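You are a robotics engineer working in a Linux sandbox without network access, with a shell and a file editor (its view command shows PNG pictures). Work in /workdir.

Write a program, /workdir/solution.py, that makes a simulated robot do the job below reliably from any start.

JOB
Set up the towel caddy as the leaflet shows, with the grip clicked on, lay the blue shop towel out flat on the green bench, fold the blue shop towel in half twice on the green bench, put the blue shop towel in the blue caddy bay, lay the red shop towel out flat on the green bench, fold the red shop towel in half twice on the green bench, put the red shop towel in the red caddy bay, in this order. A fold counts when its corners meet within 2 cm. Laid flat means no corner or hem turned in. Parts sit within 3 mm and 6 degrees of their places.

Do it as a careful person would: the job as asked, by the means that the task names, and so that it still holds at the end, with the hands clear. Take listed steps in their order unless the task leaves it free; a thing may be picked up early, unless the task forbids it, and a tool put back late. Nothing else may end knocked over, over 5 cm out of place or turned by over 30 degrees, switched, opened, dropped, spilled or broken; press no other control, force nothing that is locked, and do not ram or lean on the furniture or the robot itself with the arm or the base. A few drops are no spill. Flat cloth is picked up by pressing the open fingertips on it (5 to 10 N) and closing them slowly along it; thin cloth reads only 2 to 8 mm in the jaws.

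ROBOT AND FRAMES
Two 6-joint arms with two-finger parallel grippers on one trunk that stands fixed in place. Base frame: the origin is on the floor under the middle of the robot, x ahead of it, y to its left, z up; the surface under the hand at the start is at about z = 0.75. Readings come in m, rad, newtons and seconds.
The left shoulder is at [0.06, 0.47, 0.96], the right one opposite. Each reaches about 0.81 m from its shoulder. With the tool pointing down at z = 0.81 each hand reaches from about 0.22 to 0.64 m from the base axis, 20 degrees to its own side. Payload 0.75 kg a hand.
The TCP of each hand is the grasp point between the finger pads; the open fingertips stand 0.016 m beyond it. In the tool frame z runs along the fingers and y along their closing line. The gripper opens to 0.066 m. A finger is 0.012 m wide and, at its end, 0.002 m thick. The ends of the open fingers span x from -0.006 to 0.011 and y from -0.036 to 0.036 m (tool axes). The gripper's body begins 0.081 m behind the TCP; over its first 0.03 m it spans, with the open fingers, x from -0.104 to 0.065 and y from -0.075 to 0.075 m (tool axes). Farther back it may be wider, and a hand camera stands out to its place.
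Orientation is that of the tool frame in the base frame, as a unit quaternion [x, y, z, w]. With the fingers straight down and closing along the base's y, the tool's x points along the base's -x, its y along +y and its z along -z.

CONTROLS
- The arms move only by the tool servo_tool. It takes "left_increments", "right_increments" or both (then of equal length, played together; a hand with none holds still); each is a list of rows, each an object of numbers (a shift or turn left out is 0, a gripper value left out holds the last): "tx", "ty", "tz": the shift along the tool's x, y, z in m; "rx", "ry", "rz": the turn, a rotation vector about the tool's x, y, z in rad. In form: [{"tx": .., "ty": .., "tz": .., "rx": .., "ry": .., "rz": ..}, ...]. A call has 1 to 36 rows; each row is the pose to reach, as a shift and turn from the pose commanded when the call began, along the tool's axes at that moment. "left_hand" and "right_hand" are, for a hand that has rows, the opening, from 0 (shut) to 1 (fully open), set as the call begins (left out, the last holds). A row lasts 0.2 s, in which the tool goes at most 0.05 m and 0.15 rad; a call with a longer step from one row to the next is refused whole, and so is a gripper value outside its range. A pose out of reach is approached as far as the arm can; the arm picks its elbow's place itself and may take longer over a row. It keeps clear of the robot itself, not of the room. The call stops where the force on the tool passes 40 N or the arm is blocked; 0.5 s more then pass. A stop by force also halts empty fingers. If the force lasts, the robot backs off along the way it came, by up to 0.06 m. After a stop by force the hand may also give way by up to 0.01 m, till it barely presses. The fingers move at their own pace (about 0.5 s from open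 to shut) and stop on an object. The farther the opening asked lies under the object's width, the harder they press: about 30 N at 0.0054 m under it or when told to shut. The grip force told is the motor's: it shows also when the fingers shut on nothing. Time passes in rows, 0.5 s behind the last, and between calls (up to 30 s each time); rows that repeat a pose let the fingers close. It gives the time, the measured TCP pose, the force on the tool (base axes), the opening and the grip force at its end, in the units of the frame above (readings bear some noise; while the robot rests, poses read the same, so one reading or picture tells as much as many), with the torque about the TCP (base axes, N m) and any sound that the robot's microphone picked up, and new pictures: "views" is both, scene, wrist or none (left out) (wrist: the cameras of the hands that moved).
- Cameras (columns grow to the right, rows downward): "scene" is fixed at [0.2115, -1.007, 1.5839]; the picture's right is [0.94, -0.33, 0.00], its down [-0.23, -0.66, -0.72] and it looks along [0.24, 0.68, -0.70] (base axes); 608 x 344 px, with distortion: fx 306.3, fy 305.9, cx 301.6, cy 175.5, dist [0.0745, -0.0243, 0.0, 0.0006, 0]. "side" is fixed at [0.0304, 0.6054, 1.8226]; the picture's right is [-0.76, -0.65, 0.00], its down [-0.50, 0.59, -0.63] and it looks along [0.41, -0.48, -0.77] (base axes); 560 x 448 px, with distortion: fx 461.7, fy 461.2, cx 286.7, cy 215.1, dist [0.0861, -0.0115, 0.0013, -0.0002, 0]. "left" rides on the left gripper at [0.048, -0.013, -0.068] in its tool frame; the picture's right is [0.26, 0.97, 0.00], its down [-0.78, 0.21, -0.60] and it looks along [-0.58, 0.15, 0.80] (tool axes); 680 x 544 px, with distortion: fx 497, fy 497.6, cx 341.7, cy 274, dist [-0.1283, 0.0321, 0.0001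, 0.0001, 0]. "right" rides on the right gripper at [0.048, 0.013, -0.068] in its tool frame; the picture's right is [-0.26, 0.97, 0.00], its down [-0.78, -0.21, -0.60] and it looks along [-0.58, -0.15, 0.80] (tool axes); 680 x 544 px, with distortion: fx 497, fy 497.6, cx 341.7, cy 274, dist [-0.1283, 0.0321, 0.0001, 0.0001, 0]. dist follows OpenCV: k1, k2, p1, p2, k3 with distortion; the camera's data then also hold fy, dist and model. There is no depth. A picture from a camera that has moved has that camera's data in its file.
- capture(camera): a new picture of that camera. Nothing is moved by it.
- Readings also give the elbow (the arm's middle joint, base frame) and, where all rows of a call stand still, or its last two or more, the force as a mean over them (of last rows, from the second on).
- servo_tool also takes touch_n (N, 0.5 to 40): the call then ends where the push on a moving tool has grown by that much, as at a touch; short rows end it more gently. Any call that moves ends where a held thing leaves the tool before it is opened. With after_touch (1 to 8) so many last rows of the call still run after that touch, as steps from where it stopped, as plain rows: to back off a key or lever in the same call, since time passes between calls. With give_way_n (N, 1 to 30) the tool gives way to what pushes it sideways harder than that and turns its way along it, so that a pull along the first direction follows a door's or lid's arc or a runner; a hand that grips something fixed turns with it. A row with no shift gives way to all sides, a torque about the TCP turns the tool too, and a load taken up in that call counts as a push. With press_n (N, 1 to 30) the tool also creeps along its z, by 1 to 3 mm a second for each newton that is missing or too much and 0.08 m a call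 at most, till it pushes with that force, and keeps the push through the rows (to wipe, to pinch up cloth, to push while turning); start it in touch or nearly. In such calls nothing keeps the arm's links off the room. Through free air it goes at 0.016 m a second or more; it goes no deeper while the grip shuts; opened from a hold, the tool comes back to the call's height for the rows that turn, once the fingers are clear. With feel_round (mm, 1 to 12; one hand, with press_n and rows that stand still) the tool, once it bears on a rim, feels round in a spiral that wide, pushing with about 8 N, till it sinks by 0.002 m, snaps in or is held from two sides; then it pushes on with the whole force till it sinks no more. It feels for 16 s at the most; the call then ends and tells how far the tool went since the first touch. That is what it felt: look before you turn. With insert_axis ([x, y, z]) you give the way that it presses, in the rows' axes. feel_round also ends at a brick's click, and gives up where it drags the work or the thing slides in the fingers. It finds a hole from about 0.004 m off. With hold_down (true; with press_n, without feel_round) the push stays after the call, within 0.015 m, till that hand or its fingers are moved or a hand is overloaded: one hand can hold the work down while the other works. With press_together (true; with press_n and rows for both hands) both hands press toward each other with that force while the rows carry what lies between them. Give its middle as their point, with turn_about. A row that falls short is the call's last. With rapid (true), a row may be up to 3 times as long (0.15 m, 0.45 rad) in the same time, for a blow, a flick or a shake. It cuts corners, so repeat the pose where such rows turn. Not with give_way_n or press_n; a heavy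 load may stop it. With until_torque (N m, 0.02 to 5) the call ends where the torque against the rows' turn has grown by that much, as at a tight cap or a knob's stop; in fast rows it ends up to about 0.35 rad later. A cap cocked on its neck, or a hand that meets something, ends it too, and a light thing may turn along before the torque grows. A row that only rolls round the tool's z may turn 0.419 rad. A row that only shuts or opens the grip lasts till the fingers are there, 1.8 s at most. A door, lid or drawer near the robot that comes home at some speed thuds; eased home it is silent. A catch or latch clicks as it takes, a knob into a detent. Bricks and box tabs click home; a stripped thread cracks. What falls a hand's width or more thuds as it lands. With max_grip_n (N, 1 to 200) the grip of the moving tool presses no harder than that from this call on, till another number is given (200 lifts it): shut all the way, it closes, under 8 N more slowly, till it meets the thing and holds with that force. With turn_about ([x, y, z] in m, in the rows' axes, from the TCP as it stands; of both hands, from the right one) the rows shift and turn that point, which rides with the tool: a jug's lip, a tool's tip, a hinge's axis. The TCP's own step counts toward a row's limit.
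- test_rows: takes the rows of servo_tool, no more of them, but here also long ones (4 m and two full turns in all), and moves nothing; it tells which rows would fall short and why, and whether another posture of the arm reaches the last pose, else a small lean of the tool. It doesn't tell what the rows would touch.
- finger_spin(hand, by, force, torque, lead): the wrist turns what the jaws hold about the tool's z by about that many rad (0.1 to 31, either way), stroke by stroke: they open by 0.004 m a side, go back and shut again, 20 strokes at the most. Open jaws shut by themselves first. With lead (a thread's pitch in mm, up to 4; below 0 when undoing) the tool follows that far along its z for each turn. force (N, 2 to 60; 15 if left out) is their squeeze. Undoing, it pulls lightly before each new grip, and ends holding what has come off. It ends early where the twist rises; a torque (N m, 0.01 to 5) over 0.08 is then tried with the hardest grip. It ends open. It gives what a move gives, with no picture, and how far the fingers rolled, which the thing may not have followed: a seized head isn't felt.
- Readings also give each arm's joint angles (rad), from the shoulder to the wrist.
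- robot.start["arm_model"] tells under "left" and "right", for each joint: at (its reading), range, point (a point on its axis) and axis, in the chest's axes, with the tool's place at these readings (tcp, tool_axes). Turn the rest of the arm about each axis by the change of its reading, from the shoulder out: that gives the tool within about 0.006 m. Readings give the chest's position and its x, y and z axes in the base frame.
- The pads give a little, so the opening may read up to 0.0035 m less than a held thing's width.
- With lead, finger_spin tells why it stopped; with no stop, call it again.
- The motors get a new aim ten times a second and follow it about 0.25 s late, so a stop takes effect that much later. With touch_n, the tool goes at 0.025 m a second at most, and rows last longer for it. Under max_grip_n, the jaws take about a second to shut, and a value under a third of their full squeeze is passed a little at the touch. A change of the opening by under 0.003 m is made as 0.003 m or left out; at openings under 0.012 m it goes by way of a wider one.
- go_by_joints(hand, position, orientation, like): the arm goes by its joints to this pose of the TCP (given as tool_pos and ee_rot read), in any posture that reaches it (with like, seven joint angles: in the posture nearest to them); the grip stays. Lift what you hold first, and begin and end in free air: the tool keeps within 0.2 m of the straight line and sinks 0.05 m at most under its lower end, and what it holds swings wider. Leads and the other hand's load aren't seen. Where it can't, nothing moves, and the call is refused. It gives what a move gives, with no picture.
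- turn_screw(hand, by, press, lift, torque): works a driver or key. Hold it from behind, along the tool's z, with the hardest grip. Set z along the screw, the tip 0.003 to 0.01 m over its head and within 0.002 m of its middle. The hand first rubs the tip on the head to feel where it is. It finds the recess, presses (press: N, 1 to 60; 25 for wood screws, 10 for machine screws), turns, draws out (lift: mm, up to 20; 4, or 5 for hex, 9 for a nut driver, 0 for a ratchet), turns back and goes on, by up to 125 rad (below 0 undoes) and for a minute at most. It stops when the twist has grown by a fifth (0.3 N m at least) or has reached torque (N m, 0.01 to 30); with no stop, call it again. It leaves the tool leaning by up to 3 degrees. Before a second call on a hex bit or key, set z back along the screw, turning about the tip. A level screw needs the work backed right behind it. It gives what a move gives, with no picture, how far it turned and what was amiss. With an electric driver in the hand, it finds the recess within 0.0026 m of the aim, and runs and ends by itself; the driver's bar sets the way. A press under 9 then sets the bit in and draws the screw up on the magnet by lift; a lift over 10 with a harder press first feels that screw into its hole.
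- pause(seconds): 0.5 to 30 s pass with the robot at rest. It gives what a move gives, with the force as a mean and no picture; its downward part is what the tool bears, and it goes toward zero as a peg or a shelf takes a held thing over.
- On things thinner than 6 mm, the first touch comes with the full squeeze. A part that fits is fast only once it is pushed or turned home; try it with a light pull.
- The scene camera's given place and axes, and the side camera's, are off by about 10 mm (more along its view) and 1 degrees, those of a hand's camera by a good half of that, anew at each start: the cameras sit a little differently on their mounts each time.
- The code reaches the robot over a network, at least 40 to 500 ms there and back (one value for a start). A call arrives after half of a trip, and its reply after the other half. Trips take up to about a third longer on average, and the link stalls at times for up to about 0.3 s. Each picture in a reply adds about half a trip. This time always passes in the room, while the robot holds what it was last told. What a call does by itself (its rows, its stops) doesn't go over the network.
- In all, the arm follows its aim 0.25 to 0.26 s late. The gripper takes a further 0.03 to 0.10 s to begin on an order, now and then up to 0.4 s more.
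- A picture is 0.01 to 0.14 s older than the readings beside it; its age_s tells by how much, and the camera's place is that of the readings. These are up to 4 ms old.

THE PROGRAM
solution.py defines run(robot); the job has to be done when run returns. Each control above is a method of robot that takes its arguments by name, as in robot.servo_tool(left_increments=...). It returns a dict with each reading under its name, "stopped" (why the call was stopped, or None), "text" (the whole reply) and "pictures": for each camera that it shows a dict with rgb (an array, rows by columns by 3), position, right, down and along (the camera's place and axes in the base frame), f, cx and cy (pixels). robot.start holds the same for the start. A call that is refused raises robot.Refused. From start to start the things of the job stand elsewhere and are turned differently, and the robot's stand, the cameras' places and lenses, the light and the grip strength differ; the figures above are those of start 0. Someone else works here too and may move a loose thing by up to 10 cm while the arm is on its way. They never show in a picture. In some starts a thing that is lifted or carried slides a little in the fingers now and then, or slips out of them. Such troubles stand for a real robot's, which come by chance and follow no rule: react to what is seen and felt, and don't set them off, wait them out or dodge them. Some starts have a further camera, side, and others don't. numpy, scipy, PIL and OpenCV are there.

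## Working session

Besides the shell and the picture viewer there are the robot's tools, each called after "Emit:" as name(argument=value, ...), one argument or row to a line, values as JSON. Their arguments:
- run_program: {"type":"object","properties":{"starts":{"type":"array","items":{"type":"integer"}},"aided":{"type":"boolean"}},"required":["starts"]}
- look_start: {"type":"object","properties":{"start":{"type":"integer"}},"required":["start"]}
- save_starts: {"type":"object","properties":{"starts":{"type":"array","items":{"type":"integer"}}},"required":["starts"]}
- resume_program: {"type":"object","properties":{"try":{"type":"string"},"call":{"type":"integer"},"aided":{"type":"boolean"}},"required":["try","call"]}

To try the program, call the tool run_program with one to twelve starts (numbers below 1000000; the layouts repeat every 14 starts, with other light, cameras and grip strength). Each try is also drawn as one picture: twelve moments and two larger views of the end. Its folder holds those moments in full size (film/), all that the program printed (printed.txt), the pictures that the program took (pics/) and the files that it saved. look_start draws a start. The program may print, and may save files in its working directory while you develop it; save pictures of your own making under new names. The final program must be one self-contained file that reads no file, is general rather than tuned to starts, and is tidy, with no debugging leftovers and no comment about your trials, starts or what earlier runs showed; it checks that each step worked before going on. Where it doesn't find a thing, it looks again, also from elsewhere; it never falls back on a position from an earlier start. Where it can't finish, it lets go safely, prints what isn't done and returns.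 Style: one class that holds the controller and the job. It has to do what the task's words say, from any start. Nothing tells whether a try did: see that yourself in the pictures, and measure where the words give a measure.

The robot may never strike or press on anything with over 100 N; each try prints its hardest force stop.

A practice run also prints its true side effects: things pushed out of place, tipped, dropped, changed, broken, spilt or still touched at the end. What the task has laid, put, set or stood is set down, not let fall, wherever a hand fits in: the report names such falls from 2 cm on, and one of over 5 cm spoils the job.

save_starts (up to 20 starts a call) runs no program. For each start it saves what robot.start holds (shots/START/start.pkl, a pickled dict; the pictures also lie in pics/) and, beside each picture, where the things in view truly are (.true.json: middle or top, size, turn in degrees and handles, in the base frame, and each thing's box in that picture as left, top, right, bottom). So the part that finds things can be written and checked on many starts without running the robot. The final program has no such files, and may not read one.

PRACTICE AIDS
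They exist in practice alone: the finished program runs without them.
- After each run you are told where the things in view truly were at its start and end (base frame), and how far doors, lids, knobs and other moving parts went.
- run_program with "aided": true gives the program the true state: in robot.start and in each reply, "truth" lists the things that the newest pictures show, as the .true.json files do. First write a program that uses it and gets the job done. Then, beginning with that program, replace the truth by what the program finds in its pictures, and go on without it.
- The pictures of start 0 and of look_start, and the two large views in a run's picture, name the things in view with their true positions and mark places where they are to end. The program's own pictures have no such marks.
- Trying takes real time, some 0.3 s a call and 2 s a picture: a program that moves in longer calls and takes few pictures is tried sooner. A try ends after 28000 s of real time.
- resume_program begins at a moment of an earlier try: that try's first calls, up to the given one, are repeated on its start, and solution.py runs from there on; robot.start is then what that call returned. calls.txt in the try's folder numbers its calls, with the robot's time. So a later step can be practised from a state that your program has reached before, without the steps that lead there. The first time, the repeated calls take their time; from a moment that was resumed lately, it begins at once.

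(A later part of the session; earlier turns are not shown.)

```bash
cd /workdir; cat full.py dev.py devrun.py exp5.py exp4.py | head -330; cat an5.py an6.py lg.sh; cat solution.py
```

```text
from devrun import *
K=int(os.getcwd().split('start')[-1]) if 'start' in os.getcwd() else 0
def full(robot,assemble=True,colours=('blue','red'),cls=Dev):
    s=cls(Counting(robot)); s.has_side='side' in robot.start['pictures']; s.robot.truth=robot.start.get('truth')
    s.log('TUNE',vars(TUNE)); s.calibrate(); s.save('cal')
    if assemble:
        try: s.set_up_caddy()
        except JobError as e: s.log('ASSEMBLY FAILED',e)
    for c in colours:
        try: s.put_away(c); s.log('DONE',c)
        except JobError as e:
            s.log('TOWEL FAILED',c,e)
            for h in HANDS: s.park(h)
            if c=='blue': break
    for h in HANDS: s.park(h)
import sys,pickle,time,json,glob,os; sys.path.insert(0,'/workdir')
from job import *
from mont import mont
np.set_printoptions(linewidth=200,suppress=True,precision=1)
r=np.radians
class Fake:
    def __init__(s,st): s.start=pickle.load(open(f'/workdir/shots/{st}/start.pkl','rb'))
def loadpic(f):
    p=json.load(open(f[:-4]+'.json')); p['rgb']=cv2.imread(f)[:,:,::-1].copy(); return p
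def bgr(v,sc=1,gamma=1):
    im=np.clip(255*(np.maximum(v.rgb[:,:,::-1],0)/255)**gamma,0,255).astype(np.uint8)
    return cv2.resize(im,None,fx=sc,fy=sc,interpolation=cv2.INTER_CUBIC) if sc!=1 else np.ascontiguousarray(im)
def drawsegs(v,thing,segs,im,sc=1,col=(0,255,0)):
    cam=compose(invert(thing),v.camera)
    for a,b in segs:
        P=np.linspace(a,b,12)
        if ((P-cam[0])@cam[1][:,2]).min()<0.02: continue
        uv=(project(v,cam,P)+0.5)*sc-0.5
        cv2.polylines(im,[(uv*16).round().astype(np.int32)],False,col,1,cv2.LINE_AA,4)
    return im
def rect(u0,u1,v0,v1,z):
    P=[(u0,v0,z),(u1,v0,z),(u1,v1,z),(u0,v1,z)]; return [(np.array(P[i]),np.array(P[(i+1)%4])) for i in range(4)]
def box(u0,u1,v0,v1,z0,z1):
    return rect(u0,u1,v0,v1,z0)+rect(u0,u1,v0,v1,z1)+[(np.array([u,v,z0]),np.array([u,v,z1])) for u in (u0,u1) for v in (v0,v1)]
rot=lambda im: cv2.rotate(im,cv2.ROTATE_180)
def true_caddy(st):
    t=[t for t in json.load(open(f'/workdir/shots/{st%14}/pics/000_right.true.json'))['things'] if t['name']=='towel caddy'][0]
    return (np.array([*t['centre'][:2],0.75]),turn([0,0,r(t['yaw']+90)]))
def view_of(s,f,width=0.066):
    h='left' if 'left' in f.split('/')[-1] else 'right'
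    p=loadpic(f); tool=compose(s.read_camera(p),invert(s.arms[h].read_mount)); q=s.posture(h,tool,-0.3)
    s.state=dict(s.state); s.state[h+'_joint angles']=np.insert(q,2,0); s.state[h+'_tool_pos']=tool[0]; s.state[h+'_ee_rot']=Rotation.from_matrix(tool[1]).as_quat(); s.state[h+'_gripper_width']=width
    return s.make_view(h,p)
def plane(v,cam,origin,ax,ay,xr,yr,sc=6,lab='',gamma=.7,tick=10):
    """rectified image of the plane origin+x*ax+y*ay (mm ranges), cam in same frame"""
    xs=np.arange(xr[0],xr[1],1/sc); ys=np.arange(yr[1],yr[0],-1/sc); X,Y=np.meshgrid(xs,ys)
    P=np.array(origin)/1000+(X[...,None]*np.array(ax)+Y[...,None]*np.array(ay))/1000
    px=project(v,cam,P).reshape(*X.shape,2).astype(np.float32)
    im=cv2.remap(v.rgb.astype(np.float32),px[...,0],px[...,1],cv2.INTER_CUBIC); im=np.ascontiguousarray(np.clip(255*(np.maximum(im,0)/200)**gamma,0,255).astype(np.uint8)[:,:,::-1])
    for x in range(int(np.ceil(xr[0]/tick))*tick,int(xr[1]),tick):
        for y in range(int(np.ceil(yr[0]/tick))*tick,int(yr[1]),tick):
            cv2.drawMarker(im,(int((x-xr[0])*sc),int((yr[1]-y)*sc)),(255,255,0),cv2.MARKER_CROSS,5)
        cv2.putText(im,str(x),(int((x-xr[0])*sc)-8,im.shape[0]-3),0,.35,(255,255,255))
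    for y in range(int(np.ceil(yr[0]/tick))*tick,int(yr[1]),tick): cv2.putText(im,str(y),(1,int((yr[1]-y)*sc)+4),0,.35,(255,255,255))
    return im
def loadview(f):
    v,c,held,truth=pickle.load(open(f,'rb')); seen=(v.masks['seen']>0)*np.uint8(255); v.masks=TowelJob.classify(v.rgb); v.masks['seen']=seen; return v,c,held,truth
def drawpart(v,part,pose,im,col=(0,255,0)):
    cam=compose(invert(pose),v.camera); return drawsegs(v,pose,[(l.points[0],l.points[-1]) for l in TowelJob.part_edges(part,cam[0])],im,1,col)
import sys,pickle,time,os; sys.path.insert(0,'/workdir')
from job import *
del run
import job
np.set_printoptions(linewidth=200,suppress=True,precision=4,legacy='1.25')
r=np.radians
SKIP=('left_','right_','chest','time_s','stops so','left joints allow','right joints allow')
class Counting:
    """robot proxy that counts calls"""
    def __init__(s,robot,n=0): s._r=robot; s.n=n; s.start=robot.start; s.Refused=robot.Refused; s.truth=None; s.t=0
    def __getattr__(s,k):
        f=getattr(s._r,k)
        def g(*a,**kw):
            s.n+=1; o=f(*a,**kw)
            if o.get('truth'): s.truth=o['truth']
            s.t=o.get('time_s',s.t)
            odd=[l[:400] for l in o.get('text','').split('\n') if l and not l.startswith(SKIP)]
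            if odd and k not in ('capture','test_rows'): print(f'[{s.n}] TEXT',odd,file=open('log.txt','a'))
            return o
        return g
def tidy(x):
    if isinstance(x,np.ndarray): return tidy(x.tolist())
    if isinstance(x,(list,tuple)): return [tidy(y) for y in x]
    if isinstance(x,dict): return {k:tidy(y) for k,y in x.items()}
    if isinstance(x,(float,np.floating)): return float(f'{x:.3g}') if abs(x)<1 and abs(x)>=5e-4 else round(float(x),1)
    return x
class Dev(TowelJob):
    def log(s,*a):
        with open('log.txt','a') as f: print(f'[{s.robot.n} {s.robot.t:.0f}s]',*map(tidy,a),file=f)
    def save(s,name):
        d={k:v for k,v in s.__dict__.items() if k not in ('robot','state')}
        pickle.dump((d,s.robot.n),open(name+'.pkl','wb')); s.log('saved',name,'call',s.robot.n,time.strftime('%H:%M:%S'))
    @classmethod
    def load(c,robot,f):
        d,n=pickle.load(open(f,'rb')); s=c.__new__(c); s.chance=np.random.default_rng(0); s.__dict__.update(d); s.robot=Counting(robot,n); s.state=robot.start; return s
    def follow(s,paths,*a,**k):
        o=super().follow(paths,*a,**k)
        m={h:gap(p[-1],s.pose(h)) for h,p in paths.items()}
        if o or any(np.abs(x[:3]).max()>.005 for x in m.values()): s.log('MISS',o,{h:(x[:3]*1000).round().tolist() for h,x in m.items()})
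        return o
    def rel(s,pose):
        p=compose(invert(s.caddy),pose); return (p[0]*1000).round(1).tolist(),np.degrees(turn_of(p[1])).round(1).tolist()
    def txt(s): return txt(s)
    def seen(s,towel,views):
        t=s.robot.truth and s.true(towel.colour+' shop towel'); q=s.quad_of(towel)
        s.log('SEEN',towel.colour,'area',towel.area/SIDE**2,'sides',(q.sides*1000).round().astype(int),'blur',q.blurs.round(1),'doubt',[round(c.doubt,1) for c in s.corners_of(towel)[:5]],
              'TRUE',t and ((np.array(t['own_corners'])*1000-[0,0,750]).round().astype(int),t['lies_open'],t['top_z'],'maxd',round(1000*max(np.linalg.norm(np.subtract(a,b)) for a in t['own_corners'] for b in t['own_corners']))))
        cv2.imwrite(f'o_{s.robot.n:03d}.png',draw_towel(s,towel,views,t)); return towel
    def truth(s,tag):
        if not s.robot.truth: return
        s.robot.capture(camera='side' if s.has_side else 'scene')
        c=getattr(s,'colour','blue'); t=s.true(c+' shop towel')
        if t:
            C=np.array(t['own_corners'])*1000-[0,0,750]
            s.log('TRUE',tag,C.round().astype(int),t['lies_open'],t['top_z'],'maxd',round(max(np.linalg.norm(a-b) for a in C for b in C)))
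    has_side=False
    def find_towel(s,c,*a): s.colour=c; return super().find_towel(c,*a)
    def mark(s,part): s.save(getattr(part,'name',part).replace(' ','_'))
    def look(s,hand):
        v=super().look(hand); os.makedirs('views',exist_ok=True)
        pickle.dump((strip(v),s.caddy,getattr(s,'held',None),s.robot.truth),open(f'views/{s.robot.n:03d}.pkl','wb')); return v
    def true(s,name):
        T=s.robot.truth; T=T['things'] if isinstance(T,dict) else T
        for t in T:
            if t['name']==name: return t
import traceback
def guarded(f):
    def run(robot):
        try: f(robot)
        except Exception:
            open('log.txt','a').write(traceback.format_exc()); print('FAILED see log')
    return run
def tw(s,c='blue',cam='side'):
    o=s.robot.capture(camera=cam); t=s.true(c+' shop towel')
    s.log(c,t and (t['own_corners'],t['lies_open'],t['top_z'])); return t
def tip_pose(point,R,h=0.0):
    return (at(point,h)-R@[0.0039,0,0.0155],R)
def pinch(s,grips,opening=0.5,force=7,**kw):
    s.move({h:(p[0]+0.03*UP,p[1]) for h,p in grips.items()},grip={h:opening for h in grips})
    paths={h:[(p[0]+z*UP,p[1]) for z in (0.018,0.008,0.002,0,0,0,0)] for h,p in grips.items()}
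    s.follow(paths,forces={h:np.outer([0,0,0,.4,.8,1,1],-force*UP) for h in grips})
    for h in grips: s.log(h,'pressed',gap(grips[h],s.pose(h))*1000,s.state[h+'_contact_force'])
    s.hold(list(grips),1,grip={h:0 for h in grips},**kw)
    for h in grips: s.log(h,'shut',gap(grips[h],s.pose(h))*1000,s.width(h),s.state[h+'_gripper_force'])
def ortho(views,centre,half=0.24,step=0.0008,h=0.001):
    G=grid(np.array(centre[:2])-half,np.array(centre[:2])+half,step,h); acc=0; w=0
    for v in views:
        px=pixels_of(v,G); m=(sample(v.masks['seen'],px)>0.99)*(1.0 if v is views[0] else 1e-3)+1e-7; acc=acc+sample(v.rgb,px)*m[...,None]; w=w+m
    return np.ascontiguousarray(np.clip(acc/w[...,None],0,255).astype(np.uint8)[::-1,::-1,::-1])
def snap(s,hand,centre,c='blue',d=0.42,half=0.24,two=False):
    centre=at(centre,0); V=[]
    for spin in (3,-1.5 if hand=='right' else 1.5)[:1+two]:
        s.jump(hand,s.vantage(hand,centre,d,(0,0),spin)); V.append(s.look(hand))
    step=half/300; im=ortho(V,centre,half,step); t=s.robot.truth and s.true(c+' shop towel')
    if t:
        s.log(c,t['own_corners'],t['lies_open'],t['top_z'])
        for k,p in enumerate(t['own_corners']):
            u=(int((centre[1]+half-p[1])/step),int((centre[0]+half-p[0])/step)); cv2.circle(im,u,3,(0,255,255),1); cv2.putText(im,str(k),(u[0]+6,u[1]),0,0.4,(0,255,255))
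    cv2.imwrite(f'o_{s.robot.n:03d}.png',im); return t
def corners(s,c='blue'):
    C=np.array(s.true(c+' shop towel')['own_corners']); C[:,2]=.75; return C
def two(x,z,half,yc=0.0,lean=0,pitch=10):
    """both hands holding a hem along y, closing along x; lean>0: fingers point to +x. x,z are of the fingertips"""
    out={}
    for h,sd in (('left',1),('right',-1)):
        R=turn([0,-r(lean),0])@hand_down(-sd*np.pi/2,r(pitch)); out[h]=tip_pose([x,yc+sd*half],R,z)
    return out
def seq(*L): return {h:[l[h] for l in L] for h in L[0]}
def hemgrips(A,B,inward,inset=0.016,w=0.03,out=0.004,pitch=10):
    """A left corner, B right corner"""
    G={}; e=unit(B-A); n=np.cross(UP,e); n*=np.sign(n@inward)
    for h,P,d in (('left',A,e),('right',B,-e)):
        G[h]=tip_pose(P+d*inset+n*(w/2-out),hand_down(bearing(d),r(pitch)))
    return G
def scoop(s,h,edge_pt,n,R0,w=0.036,out=0.008,tilt=0,force=4,steps=4,still=1.0,log=True):
    """edge_pt on the hem, n inward. R0 vertical hand with tool y along +-n. tilt>0: fingers point inward."""
    R=turn(np.cross(n,UP)*r(tilt))@R0; y=R[:,1]*np.sign(R[:,1]@n)
    def at_width(wk):
        outer=at(edge_pt,0)+n*(-out+(w-wk)*(0.5+0.5*still)*np.cos(r(tilt)))
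        return (outer+y*wk/2-R@[.0039,0,.0155]+UP*.002*np.sin(r(tilt)),R)
    P=at_width(w); s.jump(h,(P[0]+.08*UP,R)); s.move({h:(P[0]+0.03*UP,R)},grip={h:w/JAW})
    s.follow({h:[(P[0]+z*UP,R) for z in (0.018,0.008,0.002,0,0,0)]},forces={h:np.outer([0,0,0,.4,.8,1],-force*UP)})
    s.log('pressed',gap(P,s.pose(h))[:3]*1000)
    if log: s.look(h)
    for wk in np.linspace(w,0.006,steps+1)[1:]:
        P=at_width(wk); s.follow({h:[P]},forces={h:-force*UP},grip={h:wk/JAW if wk>.0061 else 0},max_grip_n=30)
        if log and wk<w*.6 and wk>.0061: s.look(h)
    s.log('shut',gap(P,s.pose(h))[:3]*1000,s.width(h),s.state[h+'_gripper_force'])
    if log: s.look(h)
    return P
def tip_of(P): return P[0]+P[1]@[.0039,0,.0155]
def arc(P,d,D,lean=0,end=.008,pitch=0):
    out=[]
    for f,hh in ((.1,.11),(.3,.29),(.5,.40),(.7,.31),(.87,.16),(.97,.05),(1,0)):
        R=turn(np.cross(UP,d)*r(lean)*max(0,2*f-1))@P[1]@turn([0,-r(pitch)*min(1,2*f),0])
        out.append(tip_pose(tip_of(P)+d*D*f,R,hh*D+end*f))
    return out
def aim(s,hand,target,d,az,tilt,spin0=None):
    """tool pose whose camera looks at target from distance d, looking toward bearing az, tilt from vertical"""
    arm=s.arms[hand]; best=None
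    for spin in sorted(np.arange(-3.1,3.15,.15),key=lambda a:abs(wrap(a-(spin0 or 0)))):
        R=turn(-tilt*heading(az+np.pi/2))@turn([0,0,az+spin+np.pi/2])@np.diag([1.,-1,-1])
        P=compose((target-d*R[:,2],R),invert(arm.mount)); q=s.posture(hand,P,.1)
        body=P[0]+np.array(list(itertools.product((-.105,.07),(-.075,.075),(-.081,-.14))))@P[1].T
        tips=P[0]+np.array([[0,.036,.016],[0,-.036,.016]])@P[1].T
        if q is not None and s.clear_of_room(P) and body[:,2].min()>.835 and tips[:,2].min()>.80 and P[0][0]>.2: return P
def strip(v):
    import copy; w=copy.copy(v); w.rgb=np.clip(v.rgb,0,255).astype(np.uint8); w.masks={'seen':v.masks['seen']>0}; return w
def txt(s): return [l[:200] for l in s.state['text'].split('\n') if l and not l.startswith(SKIP)]
def cp(s,u,v,z,yaw=0,pitch=0):
    R=hand_down(r(yaw),r(pitch)); return compose(s.caddy,(np.array([u,v,z])/1000-R@[.0039,0,.0155],R))
def where(s,h='right'): return (tip_of(compose(invert(s.caddy),s.pose(h)))*1000).round(1)
def tr(s,*names):
    s.robot.capture(camera='side')
    for n in names:
        t=s.true(n); c=s.true('towel caddy'); s.log(n,t and ((np.array(t['centre'])-[*c['centre'][:2],.75])@turn([0,0,r(c['yaw']+90)])*1000,t['yaw']-c['yaw'],t['tilt'],t['foot_top_z']),c['centre'],c['yaw'])
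X=np.array([1.,0,0]); Y=np.array([0,1.,0])
def pat(s,h,p,force=8,yaw=0,pitch=0,z=.002):
    P=tip_pose(p,hand_down(r(yaw),r(pitch)),z)
    s.jump(h,raised(P,.07)); s.move({h:raised(P,.03)},grip={h:0})
    s.follow({h:[raised(P,z) for z in (.018,.008,.002,0,0,0,0)]},forces={h:np.outer([0,0,0,.4,.8,1,1],-force*UP)})
    s.log('pat',gap(P,s.pose(h))[:3]*1000); s.move({h:raised(P,.07)})
def cs(s,c='blue'):
    t=tw(s,c); C=np.array(t['own_corners']); return C
def slide(s,h,p0,yaw0,p1,yaw1,force=3,n=14,opening=1.0,z=.002):
    P=tip_pose(p0,hand_down(r(yaw0)),z); Q=tip_pose(p1,hand_down(r(yaw1)),z)
    s.jump(h,raised(P,.07)); s.move({h:raised(P,.03)},grip={h:opening})
    s.follow({h:[raised(P,z) for z in (.018,.008,.002,0,0)]},forces={h:np.outer([0,0,0,.5,1],-force*UP)})
    s.log('down',gap(P,s.pose(h))[:3]*1000)
    s.follow({h:[blend(P,Q,k/n) for k in range(1,n+1)]+[Q]},forces={h:-force*UP})
    s.log('slid',gap(Q,s.pose(h))*1000); s.move({h:raised(Q,.07)})
def low(point,R,h=0.0):
    """tool pose with the fingertips' middle over point and their lowest corner at height h"""
    P=tip_pose(point,R,h); return raised(P,.005*abs(R[2,0]))
def scoop2(s,G,n,w=0.036,out=0.008,tilt=4,force=4,steps=4,jump=True):
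    """G: hand -> (point on hem, R0)"""
    def at_width(h,wk):
        R=turn(np.cross(n,UP)*r(tilt))@G[h][1]
        return low(G[h][0]+n*(-out+w-wk/2),R,wk/2*np.sin(r(tilt)))
    P={h:at_width(h,w) for h in G}
    if jump:
        for h in G: s.jump(h,nudge(P[h],np.r_[0,.03*(1 if h=='left' else -1),.08,0,0,0]))
    s.move({h:raised(P[h],.03) for h in G},grip={h:w/JAW for h in G})
    s.follow({h:[raised(P[h],z) for z in (0.018,0.008,0.002,0,0,0)] for h in G},forces={h:np.outer([0,0,0,.4,.8,1],-force*UP) for h in G})
    s.log('pressed',[gap(P[h],s.pose(h))[:3]*1000 for h in G])
    for wk in np.linspace(w,0.006,steps+1)[1:]:
        P={h:at_width(h,wk) for h in G}; s.follow({h:[P[h]] for h in G},forces={h:-force*UP for h in G},grip={h:wk/JAW if wk>.0061 else 0 for h in G},max_grip_n=30)
    s.hold(list(G),2)
    s.log('shut',[(gap(P[h],s.pose(h))[:3]*1000,s.width(h)) for h in G])
    return P
def arc2(P,T,lean=20,end=.008,shape=((.1,.11),(.3,.29),(.5,.40),(.7,.31),(.87,.16),(.97,.05),(1,0))):
    a=tip_of(P); d=np.r_[(T-a)[:2],0]; D=np.linalg.norm(d)
    return [low(a+d*f,turn(np.cross(UP,d/D)*r(lean)*max(0,2*f-1))@P[1],hh*D+end*f) for f,hh in shape]
def views3(s,c=(.41,-.02),d=.42):
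    V=[]
    for h,L in (('left',(((-.3,.5),2.0),((-.35,-.45),0.5))),('right',(((-.3,-.5),-2.0),))):
        for slant,spin in L:
            P=s.vantage(h,at(c,0),d,slant,spin)
            s.log(h,slant,spin,P is not None and (compose(P,s.arms[h].mount)[0]))
            if P is not None and s.try_jump(h,P): V.append(s.look(h))
        s.park(h)
    return V
def views3(s,c=(.41,-.02),d=.43,h='left',park=True):
    V=[]
    for slant,spin in (((.3,.6),2.5),((-.6,.25),-1.0),((-.1,-.45),1.5)):
        P=s.vantage(h,at(c,0),d,slant,spin)
        s.log(h,slant,spin,P is not None and (compose(P,s.arms[h].mount)[0]-at(c,0)))
        if P is not None and s.try_jump(h,P): V.append(s.look(h))
    if park: s.park(h)
    step=.25/300; im=ortho(V,at(c,0),.25,step); t=tw(s)
    cv2.imwrite(f'o_{s.robot.n:03d}.png',im)
    return V,t
def cpinch(s,G,w=.026,inset=.018,pitch=15,force=6):
    """G: hand->(corner, inward angle)"""
    P={h:low(np.array([*c[:2],0])+inset*heading(a),hand_down(a,r(pitch))) for h,(c,a) in G.items()}
    for h in P: s.jump(h,raised(P[h],.09))
    pinch(s,P,w/JAW,force=force,max_grip_n=30)
    return P
def both(x,z,half,yaw,pitch=10,yc=-.02):
    return {h:tip_pose([x,yc+sd*half],hand_down(-sd*r(yaw),r(pitch)),z) for h,sd in (('left',1),('right',-1))}

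def draw_towel(s,towel,views,t=None,half=.2):
    c=towel.centre; step=half/200; im=ortho(views[::-1],c,half,step); im=np.clip(im*1.25,0,255).astype(np.uint8)
    uv=lambda p:(int(round((c[1]+half-p[1])/step-1)),int(round((c[0]+half-p[0])/step-1)))
    cols=cv2.applyColorMap(np.clip(towel.blur/7*255,0,255).astype(np.uint8)[:,None],cv2.COLORMAP_JET)[:,0]
    for p,q in list(zip(towel.outline,cols))[::5]: cv2.circle(im,uv(p),0,q.tolist(),-1)
    for k in s.corners_of(towel)[:5]:
        if k.doubt<5: u=uv(k.point); cv2.putText(im,f'{k.doubt:.1f}',(u[0]+4,u[1]+14),0,.4,(255,255,255))
    for k,p in enumerate(t['own_corners'] if t else []):
        u=uv(p); cv2.circle(im,u,3,(0,255,255),1); cv2.putText(im,str(k),(u[0]+5,u[1]-3),0,0.35,(0,255,255))
    cv2.putText(im,f'{c[0]:.2f},{c[1]:.2f}'+(f' {t["lies_open"]}' if t else ''),(5,392),0,.4,(255,255,255))
    return im
def tc(s,c='blue',tag=''):
    s.robot.capture(camera='side' if 'side' in s.robot.start.get('pictures',{'side':1}) or True else 'scene'); t=s.true(c+' shop towel')
    s.log('TRUE',tag,t and ((np.array(t['own_corners'])*1000-[0,0,750]).round().astype(int),t['lies_open'],t['top_z'])); return t and np.array(t['own_corners'])
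def iron(s,grips,inside=.036,reach=.058,tilt=-.03,force=3,steps=5,jump=False):
    def poses(w): return {h:s.hem_pose(g,inside-w/2,w/2*np.sin(abs(tilt)),tilt) for h,g in grips.items()}
    P=poses(.004)
    if jump:
        mid=np.mean([p[0] for p in P.values()],0)
        for h,p in P.items(): s.jump(h,(p[0]+.09*UP+.03*unit(p[0]-mid),p[1]))
    s.move({h:raised(p,.04) for h,p in P.items()},grip=dict.fromkeys(P,0.0))
    s.touch_down(P,force)
    for w in np.linspace(.004,reach,steps+1)[1:]:
        s.follow({h:[p] for h,p in poses(w).items()},forces=dict.fromkeys(P,-force*UP),grip=dict.fromkeys(P,w/JAW))
    s.hold(list(P),1)
    s.log('ironed',[(gap(poses(reach)[h],s.pose(h))[:3]*1000,s.width(h)) for h in P])
    s.move({h:s.pose(h)[0]+.08*UP for h in P},speed=.15)
def midpinch(s,towel,spots,pitch,bite=.030,force=7):
    P={h:fingertips_over(p,hand_down(bearing(a),pitch),.001) for h,(p,a) in spots.items()}
    s.approach(towel,P,bite/JAW); s.touch_down(P,force)
    s.hold(list(P),2,grip=dict.fromkeys(P,0.0),max_grip_n=30)
    s.log('pinched',[(gap(P[h],s.pose(h))[:3]*1000,s.width(h)) for h in P]); return P
DRAPE=[(0.0,.150),(.04,.135),(.09,.11),(.14,.07),(.19,.03),(.23,.006)]
def drape(s,P,start,way,half=None,shape=DRAPE,c='blue'):
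    """P poses; start: middle point where the lay begins; way: unit direction"""
    mid=np.mean([fingertips_of(p) for p in P.values()],0)
    def at_(pt,z): return {h:fingertips_over(at(pt,0)+fingertips_of(p)-mid,p[1],z) for h,p in P.items()}
    s.carry(seq(at_(mid,.06),at_(mid,shape[0][1]),at_(start,shape[0][1])),.12); s.hold(list(P),2); tc(s,c,'hanging')
    s.carry(seq(*[at_(np.array(start)+d*np.array(way),z) for d,z in shape[1:]]),.12); tc(s,c,'laid')
    s.log('width',[s.width(h) for h in P]); s.let_go(list(P)); tc(s,c,'released')
def prep(s):
    n=unit([1,1,0])
    g=SimpleNamespace(point=at((.293,-.134),0),inward=n,along=np.cross(UP,n),pitch=0.0)
    s.park('left')
    iron(s,{'right':g},inside=.045,reach=.064,tilt=-.015,jump=True); s.hold(['right'],grip={'right':1.0})
# per start: flatten passes, fold components
import sys,glob,re,numpy as np
f=lambda a:str(np.round(a).astype(int).tolist()).replace(' ','')
def arr(l,tag): return np.array(eval('[['+l.split(tag)[1].split('[[',1)[1].lstrip('[').split(']]')[0]+']]'),float)
for d in sorted(glob.glob(f'runs/{sys.argv[1]}*')):
    L=open(d+'/log.txt').read().split('\n'); T=eval(L[0].split('TUNE')[1]) if 'TUNE' in L[0] else {}
    print('==',d[5:],*[f'{k}={T.get(k)}' for k in sys.argv[2:]]); st=None; out=''
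    for i,l in enumerate(L):
        if 'STATE' in l:
            c,n=l.split()[-2:]; seen=[x for x in L[:i] if 'SEEN' in x][-1]; C=arr(seen,'TRUE') if 'TRUE [[' in seen else None
            if st and st[0]!=c: print(out); out=''
            folded=st and st[0]==c and any('TRUE plumb' in x for x in L[st[2]:i])
            if folded and C is not None:
                P=arr([x for x in L[st[2]:i] if 'TRUE plumb' in x][-1],'plumb'); wd=[x for x in L[st[2]:i] if 'widths' in x]; wd=f(np.array(eval(wd[-1].split('widths')[1]))*1e4) if wd else ''
                if st[1]=='0':
                    o=np.argsort(-P[:,1]); prs=[sorted(p,key=lambda k:P[k,0]) for p in (o[:2],o[2:])]
                    out+=f' |F1 hang{f([P[a,2]-P[b,2] for a,b in prs])} gap{f([np.linalg.norm(C[a]-C[b]) for a,b in prs])} z{f(C[:,2].max())} {wd}>{n}'
                else:
                    o=np.argsort(-P[:,0]); R=(C[o]-C[o[0]]*[1,1,0])*[-1,1,1]
                    out+=f' |F2 hang{f(P[o[1:],2]-P[o[0],2])} x{f(R[1:,0])} y{f(R[1:,1])} z{f(R[:,2])} MAX {round(max(np.linalg.norm(a-b) for a in C for b in C))} {wd}>{n}'
            else: out+=f' {c[0]}{n[0]}'+(':'+seen.split('area')[1].split()[0][1:4] if n in('None','0') else '')
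            st=(c,n,i)
        if any(k in l for k in ('TROUBLE','lost early','jammed','FAILED','Traceback','40 N','left the tool')): out+=' !'+[k for k in ('TROUBLE','lost early','jammed','FAILED','Traceback','40 N','left the tool') if k in l][0]
        if 'TRUE in bay' in l or ('SEEN' in l and any('TRUE in bay' in x for x in L[i-3:i])): out+=' bay'+re.findall(r"maxd'?,? (\d+)",l)[0]
    print(out)
# follow each corner through fold 2
import sys,glob,re,numpy as np
f=lambda a:str(np.round(a).astype(int).tolist()).replace(' ','')
def arr(l,tag): return np.array(eval('[['+l.split(tag)[1].split('[[',1)[1].lstrip('[').split(']]')[0]+']]'),float)
for d in sorted(glob.glob(f'runs/{sys.argv[1]}*')):
    L=open(d+'/log.txt').read().split('\n')
    for i,l in enumerate(L):
        if 'TRUE plumb' in l and [x for x in L[:i] if 'STATE' in x][-1].endswith(' 1'):
            S=[arr(x,'TRUE') for x in L[:i] if 'SEEN' in x]; Pn=arr([x for x in L[:i] if 'TRUE pinched' in x][-1],'pinched'); P=arr(l,'plumb')
            E=arr([x for x in L[i:] if 'SEEN' in x][0],'TRUE'); A=S[-1]; B=S[-2]
            o=np.argsort(-A[:,0]); far=sorted(o[:2],key=lambda k:-A[k,2]); near=sorted(o[2:],key=lambda k:-A[k,2]); BO,LI=far; TO,UI=near
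            sp=[x for x in L[:i] if 'spans' in x][-2:]; mx=np.mean([eval(x[x.rindex('['):])[0] for x in sp]); g=[x for x in L[:i] if 'pinched' in x and 'TRUE' not in x][-1]
            ax=B[BO]-B[TO]; ax/=np.linalg.norm(ax)
            print(d[14:],'z',f(A[[BO,LI,UI,TO],2]),'top-bot before turn',f([(B[BO]-B[LI])@ax,(B[TO]-B[UI])@ax]),'strip x-mid',f(A[[BO,LI,UI,TO],0]-mx),'y',f(A[[BO,LI,UI,TO],1]-A[:,1].mean()),'drawn in',f((Pn-A)[[BO,LI,UI,TO],0]),'plumb z',f(P[[BO,LI,UI,TO],2]),'end',f(E[BO,0]-E[[LI,UI,TO],0]),f(E[[LI,UI,TO],1]-E[BO,1]))
#!/bin/bash
# lg.sh RUN pattern [width]
for d in /workdir/runs/$1*; do echo "== $(basename $d)"; grep -E "${2:-.}" $d/log.txt | cut -c1-${3:-220}; done
import sys; sys.path.insert(0,'/workdir')
from exp5 import *
V=[('30',.045,.006,.026,0,-1),('30',.045,.006,.026,0,-1),('30',.045,.006,.026,1.0,-1),('30',.045,.006,.026,1.0,-1),
   ('30',0,.003,.023,0,-1),('30',0,.003,.023,.5,-1),('32',.045,.006,.026,0,1),('32',.045,.006,.026,0,1),('32',.045,.006,.026,0,-1),('32',.045,.006,.026,0,-1),
   ('2F',0,.014,.028,0,1),('2F',0,.085,.028,0,1)]
@guarded
def run(robot): red_variant(robot,*V[(K-65)%12])
```

```bash
cd /workdir; cat exp5.py; cat build.py ed.py
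```

```text
from full import *
class D(Dev):
    def near(s,t,k):
        P=np.array(s.true('red shop towel')['own_corners'][k]); cs=s.corners_of(t)[:8]
        return min(cs,key=lambda c:np.linalg.norm(c.point[:2]-P[:2]))
    def tease_ext(s,t,c,L=.045,mix=.25):
        out=-unit(c.behind+mix*c.ahead); st=c.point+.009*unit(c.ahead+c.behind)
        paths=s.plan_tow({'left':st+np.outer([0,.5*L,L],out)}); s.log('tease2',bool(paths))
        return s.tow(t,paths) if paths else t
    def spotB(s,c,inset,inner):
        n=np.cross(UP,c.ahead); return (c.point+inset*c.ahead+(inner-.016)*n,c.ahead,n)
    def spot(s,corner,other,side):
        chord=bearing(other.point-corner.point); leg=corner.ahead if side>0 else corner.behind
        along=heading(chord+np.clip(wrap(bearing(leg)-chord),-.6,.6)); point=corner.point+INSET*along
        along=heading(bearing(along)+np.clip(wrap(chord-bearing(along)),-.35,.35)); n=side*np.cross(UP,along)
        return (point+.012*n,along,n)
def red_variant(robot,pair,ext,inset,inner,swing,way):
    s=D(Counting(robot)); s.has_side='side' in robot.start['pictures']; s.robot.truth=robot.start.get('truth')
    vars(TUNE).update(until=0,passes=1,steps=6)
    s.log('TUNE',dict(v=(pair,ext,inset,inner,swing,way))); s.calibrate()
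    b=s.find_towel('blue'); s.slide_towel(b,b.centre,at((.27,.42),0),0.0)
    t=s.find_towel('red'); t=s.tease(t,[s.near(t,3)])
    if pair=='30': t=s.slide_towel(t,t.centre,WORK+[.01,-.015,0],.2)
    else: t=s.slide_towel(t,(s.near(t,3).point+at((.589,.32),0))/2,at((.44,-.015),0),-.55 if pair=='32' else -1.1)
    s.mark('slid')
    if ext: t=s.tease_ext(t,s.near(t,3),ext)
    c3=s.near(t,3); o=s.near(t,0 if pair=='30' else 2); s.log('covered',c3.covered)
    if pair in('30','32'): spots={'left':s.spotB(c3,inset,inner),'right':s.spot(o,c3,-1 if pair=='30' else 1)}
    else:
        F=min(s.corners_of(t)[:8],key=lambda c:np.linalg.norm(c.point-c3.point-.052*c3.ahead)); e=unit(o.point-F.point); n=np.cross(e,UP)
        spots={'left':(F.point+inset*e+.012*n,e,n),'right':s.spot(o,F,1)}
    g=s.plan_grips(spots,.2); s.log('grips',g and [x.pitch for x in g.values()])
    g['left'].swing=swing
    if s.pinch(t,g,inner+.004): s.lay_out(g,way)
    s.let_go(HANDS)
    s.put_away('red'); s.log('DONE')
import glob,sys
src=''.join(open(f).read() for f in sorted(glob.glob('/workdir/src/p*.py')))
open('/workdir/job.py','w').write(src)
if len(sys.argv)>1: open('/workdir/solution.py','w').write(src)
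def sub(f,old,new):
    f='/workdir/src/'+f+'.py'; s=open(f).read(); assert s.count(old)==1,(s.count(old),old); open(f,'w').write(s.replace(old,new))
def method(f,name,new):
    import re
    f='/workdir/src/'+f+'.py'; s=open(f).read()
    m=re.search(r'(    @staticmethod\n)?    def '+name+r'\(.*?(?=\n    def |\n    @static|\n    # ---|\n\ndef |\Z)',s,re.S); assert m,name
    open(f,'w').write(s[:m.start()]+new.strip('\n')+'\n'+s[m.end():] if new else s[:m.start()]+s[m.end()+1:])
```

```bash
cd /workdir; python3 an6.py 059; python3 an5.py 059; python3 an5.py 060
```

```text
53 z [10,4,1,7] top-bot before turn [-2,-3] strip x-mid [138,141,-132,-136] y [11,9,-9,-10] drawn in [-21,-17,24,26] plumb z [36,26,29,30] end [11,7,13] [3,4,5]
54 z [3,1,1,3] top-bot before turn [7,6] strip x-mid [143,136,-139,-133] y [-4,-6,6,3] drawn in [-33,-30,21,23] plumb z [33,34,11,29] end [1,32,14] [-3,-24,-15]
56 z [3,1,1,4] top-bot before turn [-4,-4] strip x-mid [142,147,-127,-132] y [15,12,-15,-13] drawn in [-27,-22,27,29] plumb z [27,14,30,32] end [17,0,4] [10,-4,-4]
57 z [3,1,1,6] top-bot before turn [-6,-7] strip x-mid [134,141,-134,-140] y [12,9,-9,-11] drawn in [-22,-16,27,29] plumb z [28,13,31,32] end [23,6,11] [9,3,1]
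58 z [8,1,1,4] top-bot before turn [-9,-8] strip x-mid [139,147,-128,-134] y [9,7,-6,-10] drawn in [-23,-22,28,28] plumb z [33,24,31,31] end [15,7,10] [4,12,5]
59 z [3,1,1,8] top-bot before turn [-4,-4] strip x-mid [136,140,-134,-138] y [12,8,-10,-10] drawn in [-23,-21,27,30] plumb z [28,13,30,33] end [19,-5,2] [9,-5,-5]
60 z [9,1,1,7] top-bot before turn [-9,-8] strip x-mid [135,144,-129,-137] y [10,8,-10,-8] drawn in [-24,-22,22,26] plumb z [31,16,27,30] end [17,6,7] [8,5,1]
61 z [10,1,1,7] top-bot before turn [-1,-3] strip x-mid [144,146,-126,-130] y [13,11,-13,-12] drawn in [-27,-22,28,29] plumb z [39,29,31,33] end [15,4,20] [0,4,10]
62 z [3,1,1,6] top-bot before turn [-6,-7] strip x-mid [134,140,-134,-141] y [9,7,-8,-9] drawn in [-20,-17,23,26] plumb z [33,16,32,32] end [23,2,7] [9,4,1]
63 z [9,1,1,8] top-bot before turn [-7,-5] strip x-mid [133,140,-134,-139] y [11,9,-9,-11] drawn in [-24,-18,29,30] plumb z [37,25,30,31] end [14,8,12] [3,9,7]
== 059_start53
 bN:.23 bN:.24 !40 N bN:.91 b0:.94 b0:.95 b0:.95 |F1 hang[-1,1] gap[7,7] z10 [25,18]>1 b1 !jammed |F2 hang[-10,-7,-6] x[11,7,13] y[3,4,5] z[1,1,3,11] MAX 17 [40,40]>2 b2 bay19 bay213
 rN:.27 rN:.38 rN:.55 rN:.53 !FAILED
== 059_start54
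 bN:.23 bN:.24 b0:.95 b0:.96 b0:.95 |F1 hang[-3,2] gap[7,8] z3 [20,22]>1 b1 |F2 hang[1,-22,-4] x[1,32,14] y[-3,-24,-15] z[1,7,1,7] MAX 40 [38,36]>2 b2 bay24 bay214
 rN:.27 rN:.30 rN:.35 rN:.35 !FAILED
== 059_start55
 bN:.23 bN:.24 !40 N b0:.93 b0:.94 b0:.93 |F1 hang[-6,-5] gap[19,29] z9 [20,20]>1 !FAILED
== 059_start56
 bN:.23 bN:.24 b0:.94 b0:.95 b0:.95 |F1 hang[-3,2] gap[5,5] z4 [20,22]>1 b1 !left the tool |F2 hang[3,-13,5] x[0,17,4] y[-4,10,-4] z[1,2,3,8] MAX 22 [34,45]>2 b2 bay19 bay213
 rN:.27 rN:.35 rN:.35 rN:.75 !FAILED
== 059_start57
 bN:.23 bN:.24 b0:.93 b0:.95 b0:.95 |F1 hang[-5,2] gap[7,9] z5 [22,22]>1 b1 !jammed |F2 hang[-15,3,4] x[23,6,11] y[9,3,1] z[2,2,3,10] MAX 25 [31,36]>2 b2 bay21 bay213
 rN:.27 rN:.32 rN:.33 rN:.61 !FAILED
== 059_start58
 bN:.23 bN:.24 b0:.95 b0:.95 b0:.95 |F1 hang[-3,2] gap[12,9] z8 [20,20]>1 b1 !left the tool !left the tool |F2 hang[-9,-2,-2] x[15,7,10] y[4,12,5] z[1,1,3,9] MAX 16 [31,50]>2 b2 bay15 bay213
 rN:.27 rN:.37 rN:.68 rN:.59 !FAILED
== 059_start59
 bN:.23 bN:.24 !40 N b0:.95 b0:.96 b0:.96 |F1 hang[-2,0] gap[6,8] z8 [21,21]>1 b1 !left the tool |F2 hang[-15,2,5] x[19,-5,2] y[9,-5,-5] z[3,3,2,10] MAX 28 [34,36]>2 b2 bay35 bay214
 rN:.27 rN:.30 rN:.35 rN:.35 !FAILED
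== 059_start60
 bN:.24 bN:.24 !40 N b0:.94 b0:.95 b0:.95 |F1 hang[-3,0] gap[12,10] z9 [19,20]>1 b1 |F2 hang[-15,-4,-1] x[17,6,7] y[8,5,1] z[2,2,3,12] MAX 19 [31,37]>2 b2 bay39 bay214
 rN:.27 rN:.37 rN:.51 rN:.53 !FAILED
== 059_start61
 bN:.23 bN:.24 b0:.93 b0:.96 b0:.95 |F1 hang[-4,1] gap[9,6] z10 [19,26]>1 b1 |F2 hang[-10,-8,-6] x[15,4,20] y[0,4,10] z[1,1,3,8] MAX 23 [34,38]>2 b2 bay15 bay214
 rN:.27 rN:.37 rN:.82 rN:.89 !FAILED
== 059_start62
 bN:.23 bN:.24 b0:.94 b0:.95 b0:.96 |F1 hang[-4,2] gap[7,9] z6 [22,24]>1 b1 !jammed |F2 hang[17,16,16] x[-23,-21,-16] y[-9,-5,-8] z[2,3,5,10] MAX 25 [35,38]>2 b2 bay29 bay214
 rN:.27 rN:.35 rN:.35 rN:.69 !FAILED
== 059_start63
 bN:.23 bN:.24 b0:.94 b0:.95 b0:.95 |F1 hang[-2,2] gap[11,8] z9 [26,20]>1 b1 !left the tool |F2 hang[-12,-7,-6] x[14,8,12] y[3,9,7] z[2,1,3,11] MAX 17 [33,44]>2 b2 bay15 bay214
 rN:.27 rN:.37 rN:.37 rN:.69 !FAILED
== 059_start64
 bN:.23 bN:.24 b0:.94 bN:.92 b0:.94 bN:.90 !FAILED
== 060_start65
 rN:.42 rN:.45 rN:.44 !Traceback
== 060_start66
 rN:.87 rN:.89 rN:.89 !Traceback
== 060_start67
 !40 N rN:.55 r0:.97 r0:.98 r0:.98
== 060_start68
 rN:.91 rN:.93 rN:.96 !Traceback
== 060_start69
 !40 N rN:.83 rN:.75 rN:.77 !Traceback
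== 060_start70
 rN:.66 rN:.73 rN:.73 !Traceback
== 060_start71
 !Traceback
== 060_start72
 !Traceback
== 060_start73
 !Traceback
== 060_start74
 !Traceback
== 060_start75
 rN:.36 rN:.8 rN:.81 !Traceback
== 060_start76
 !40 N rN:.37 !left the tool !left the tool !lost early rN:.37 !left the tool !left the tool !lost early rN:.35 !Traceback
```

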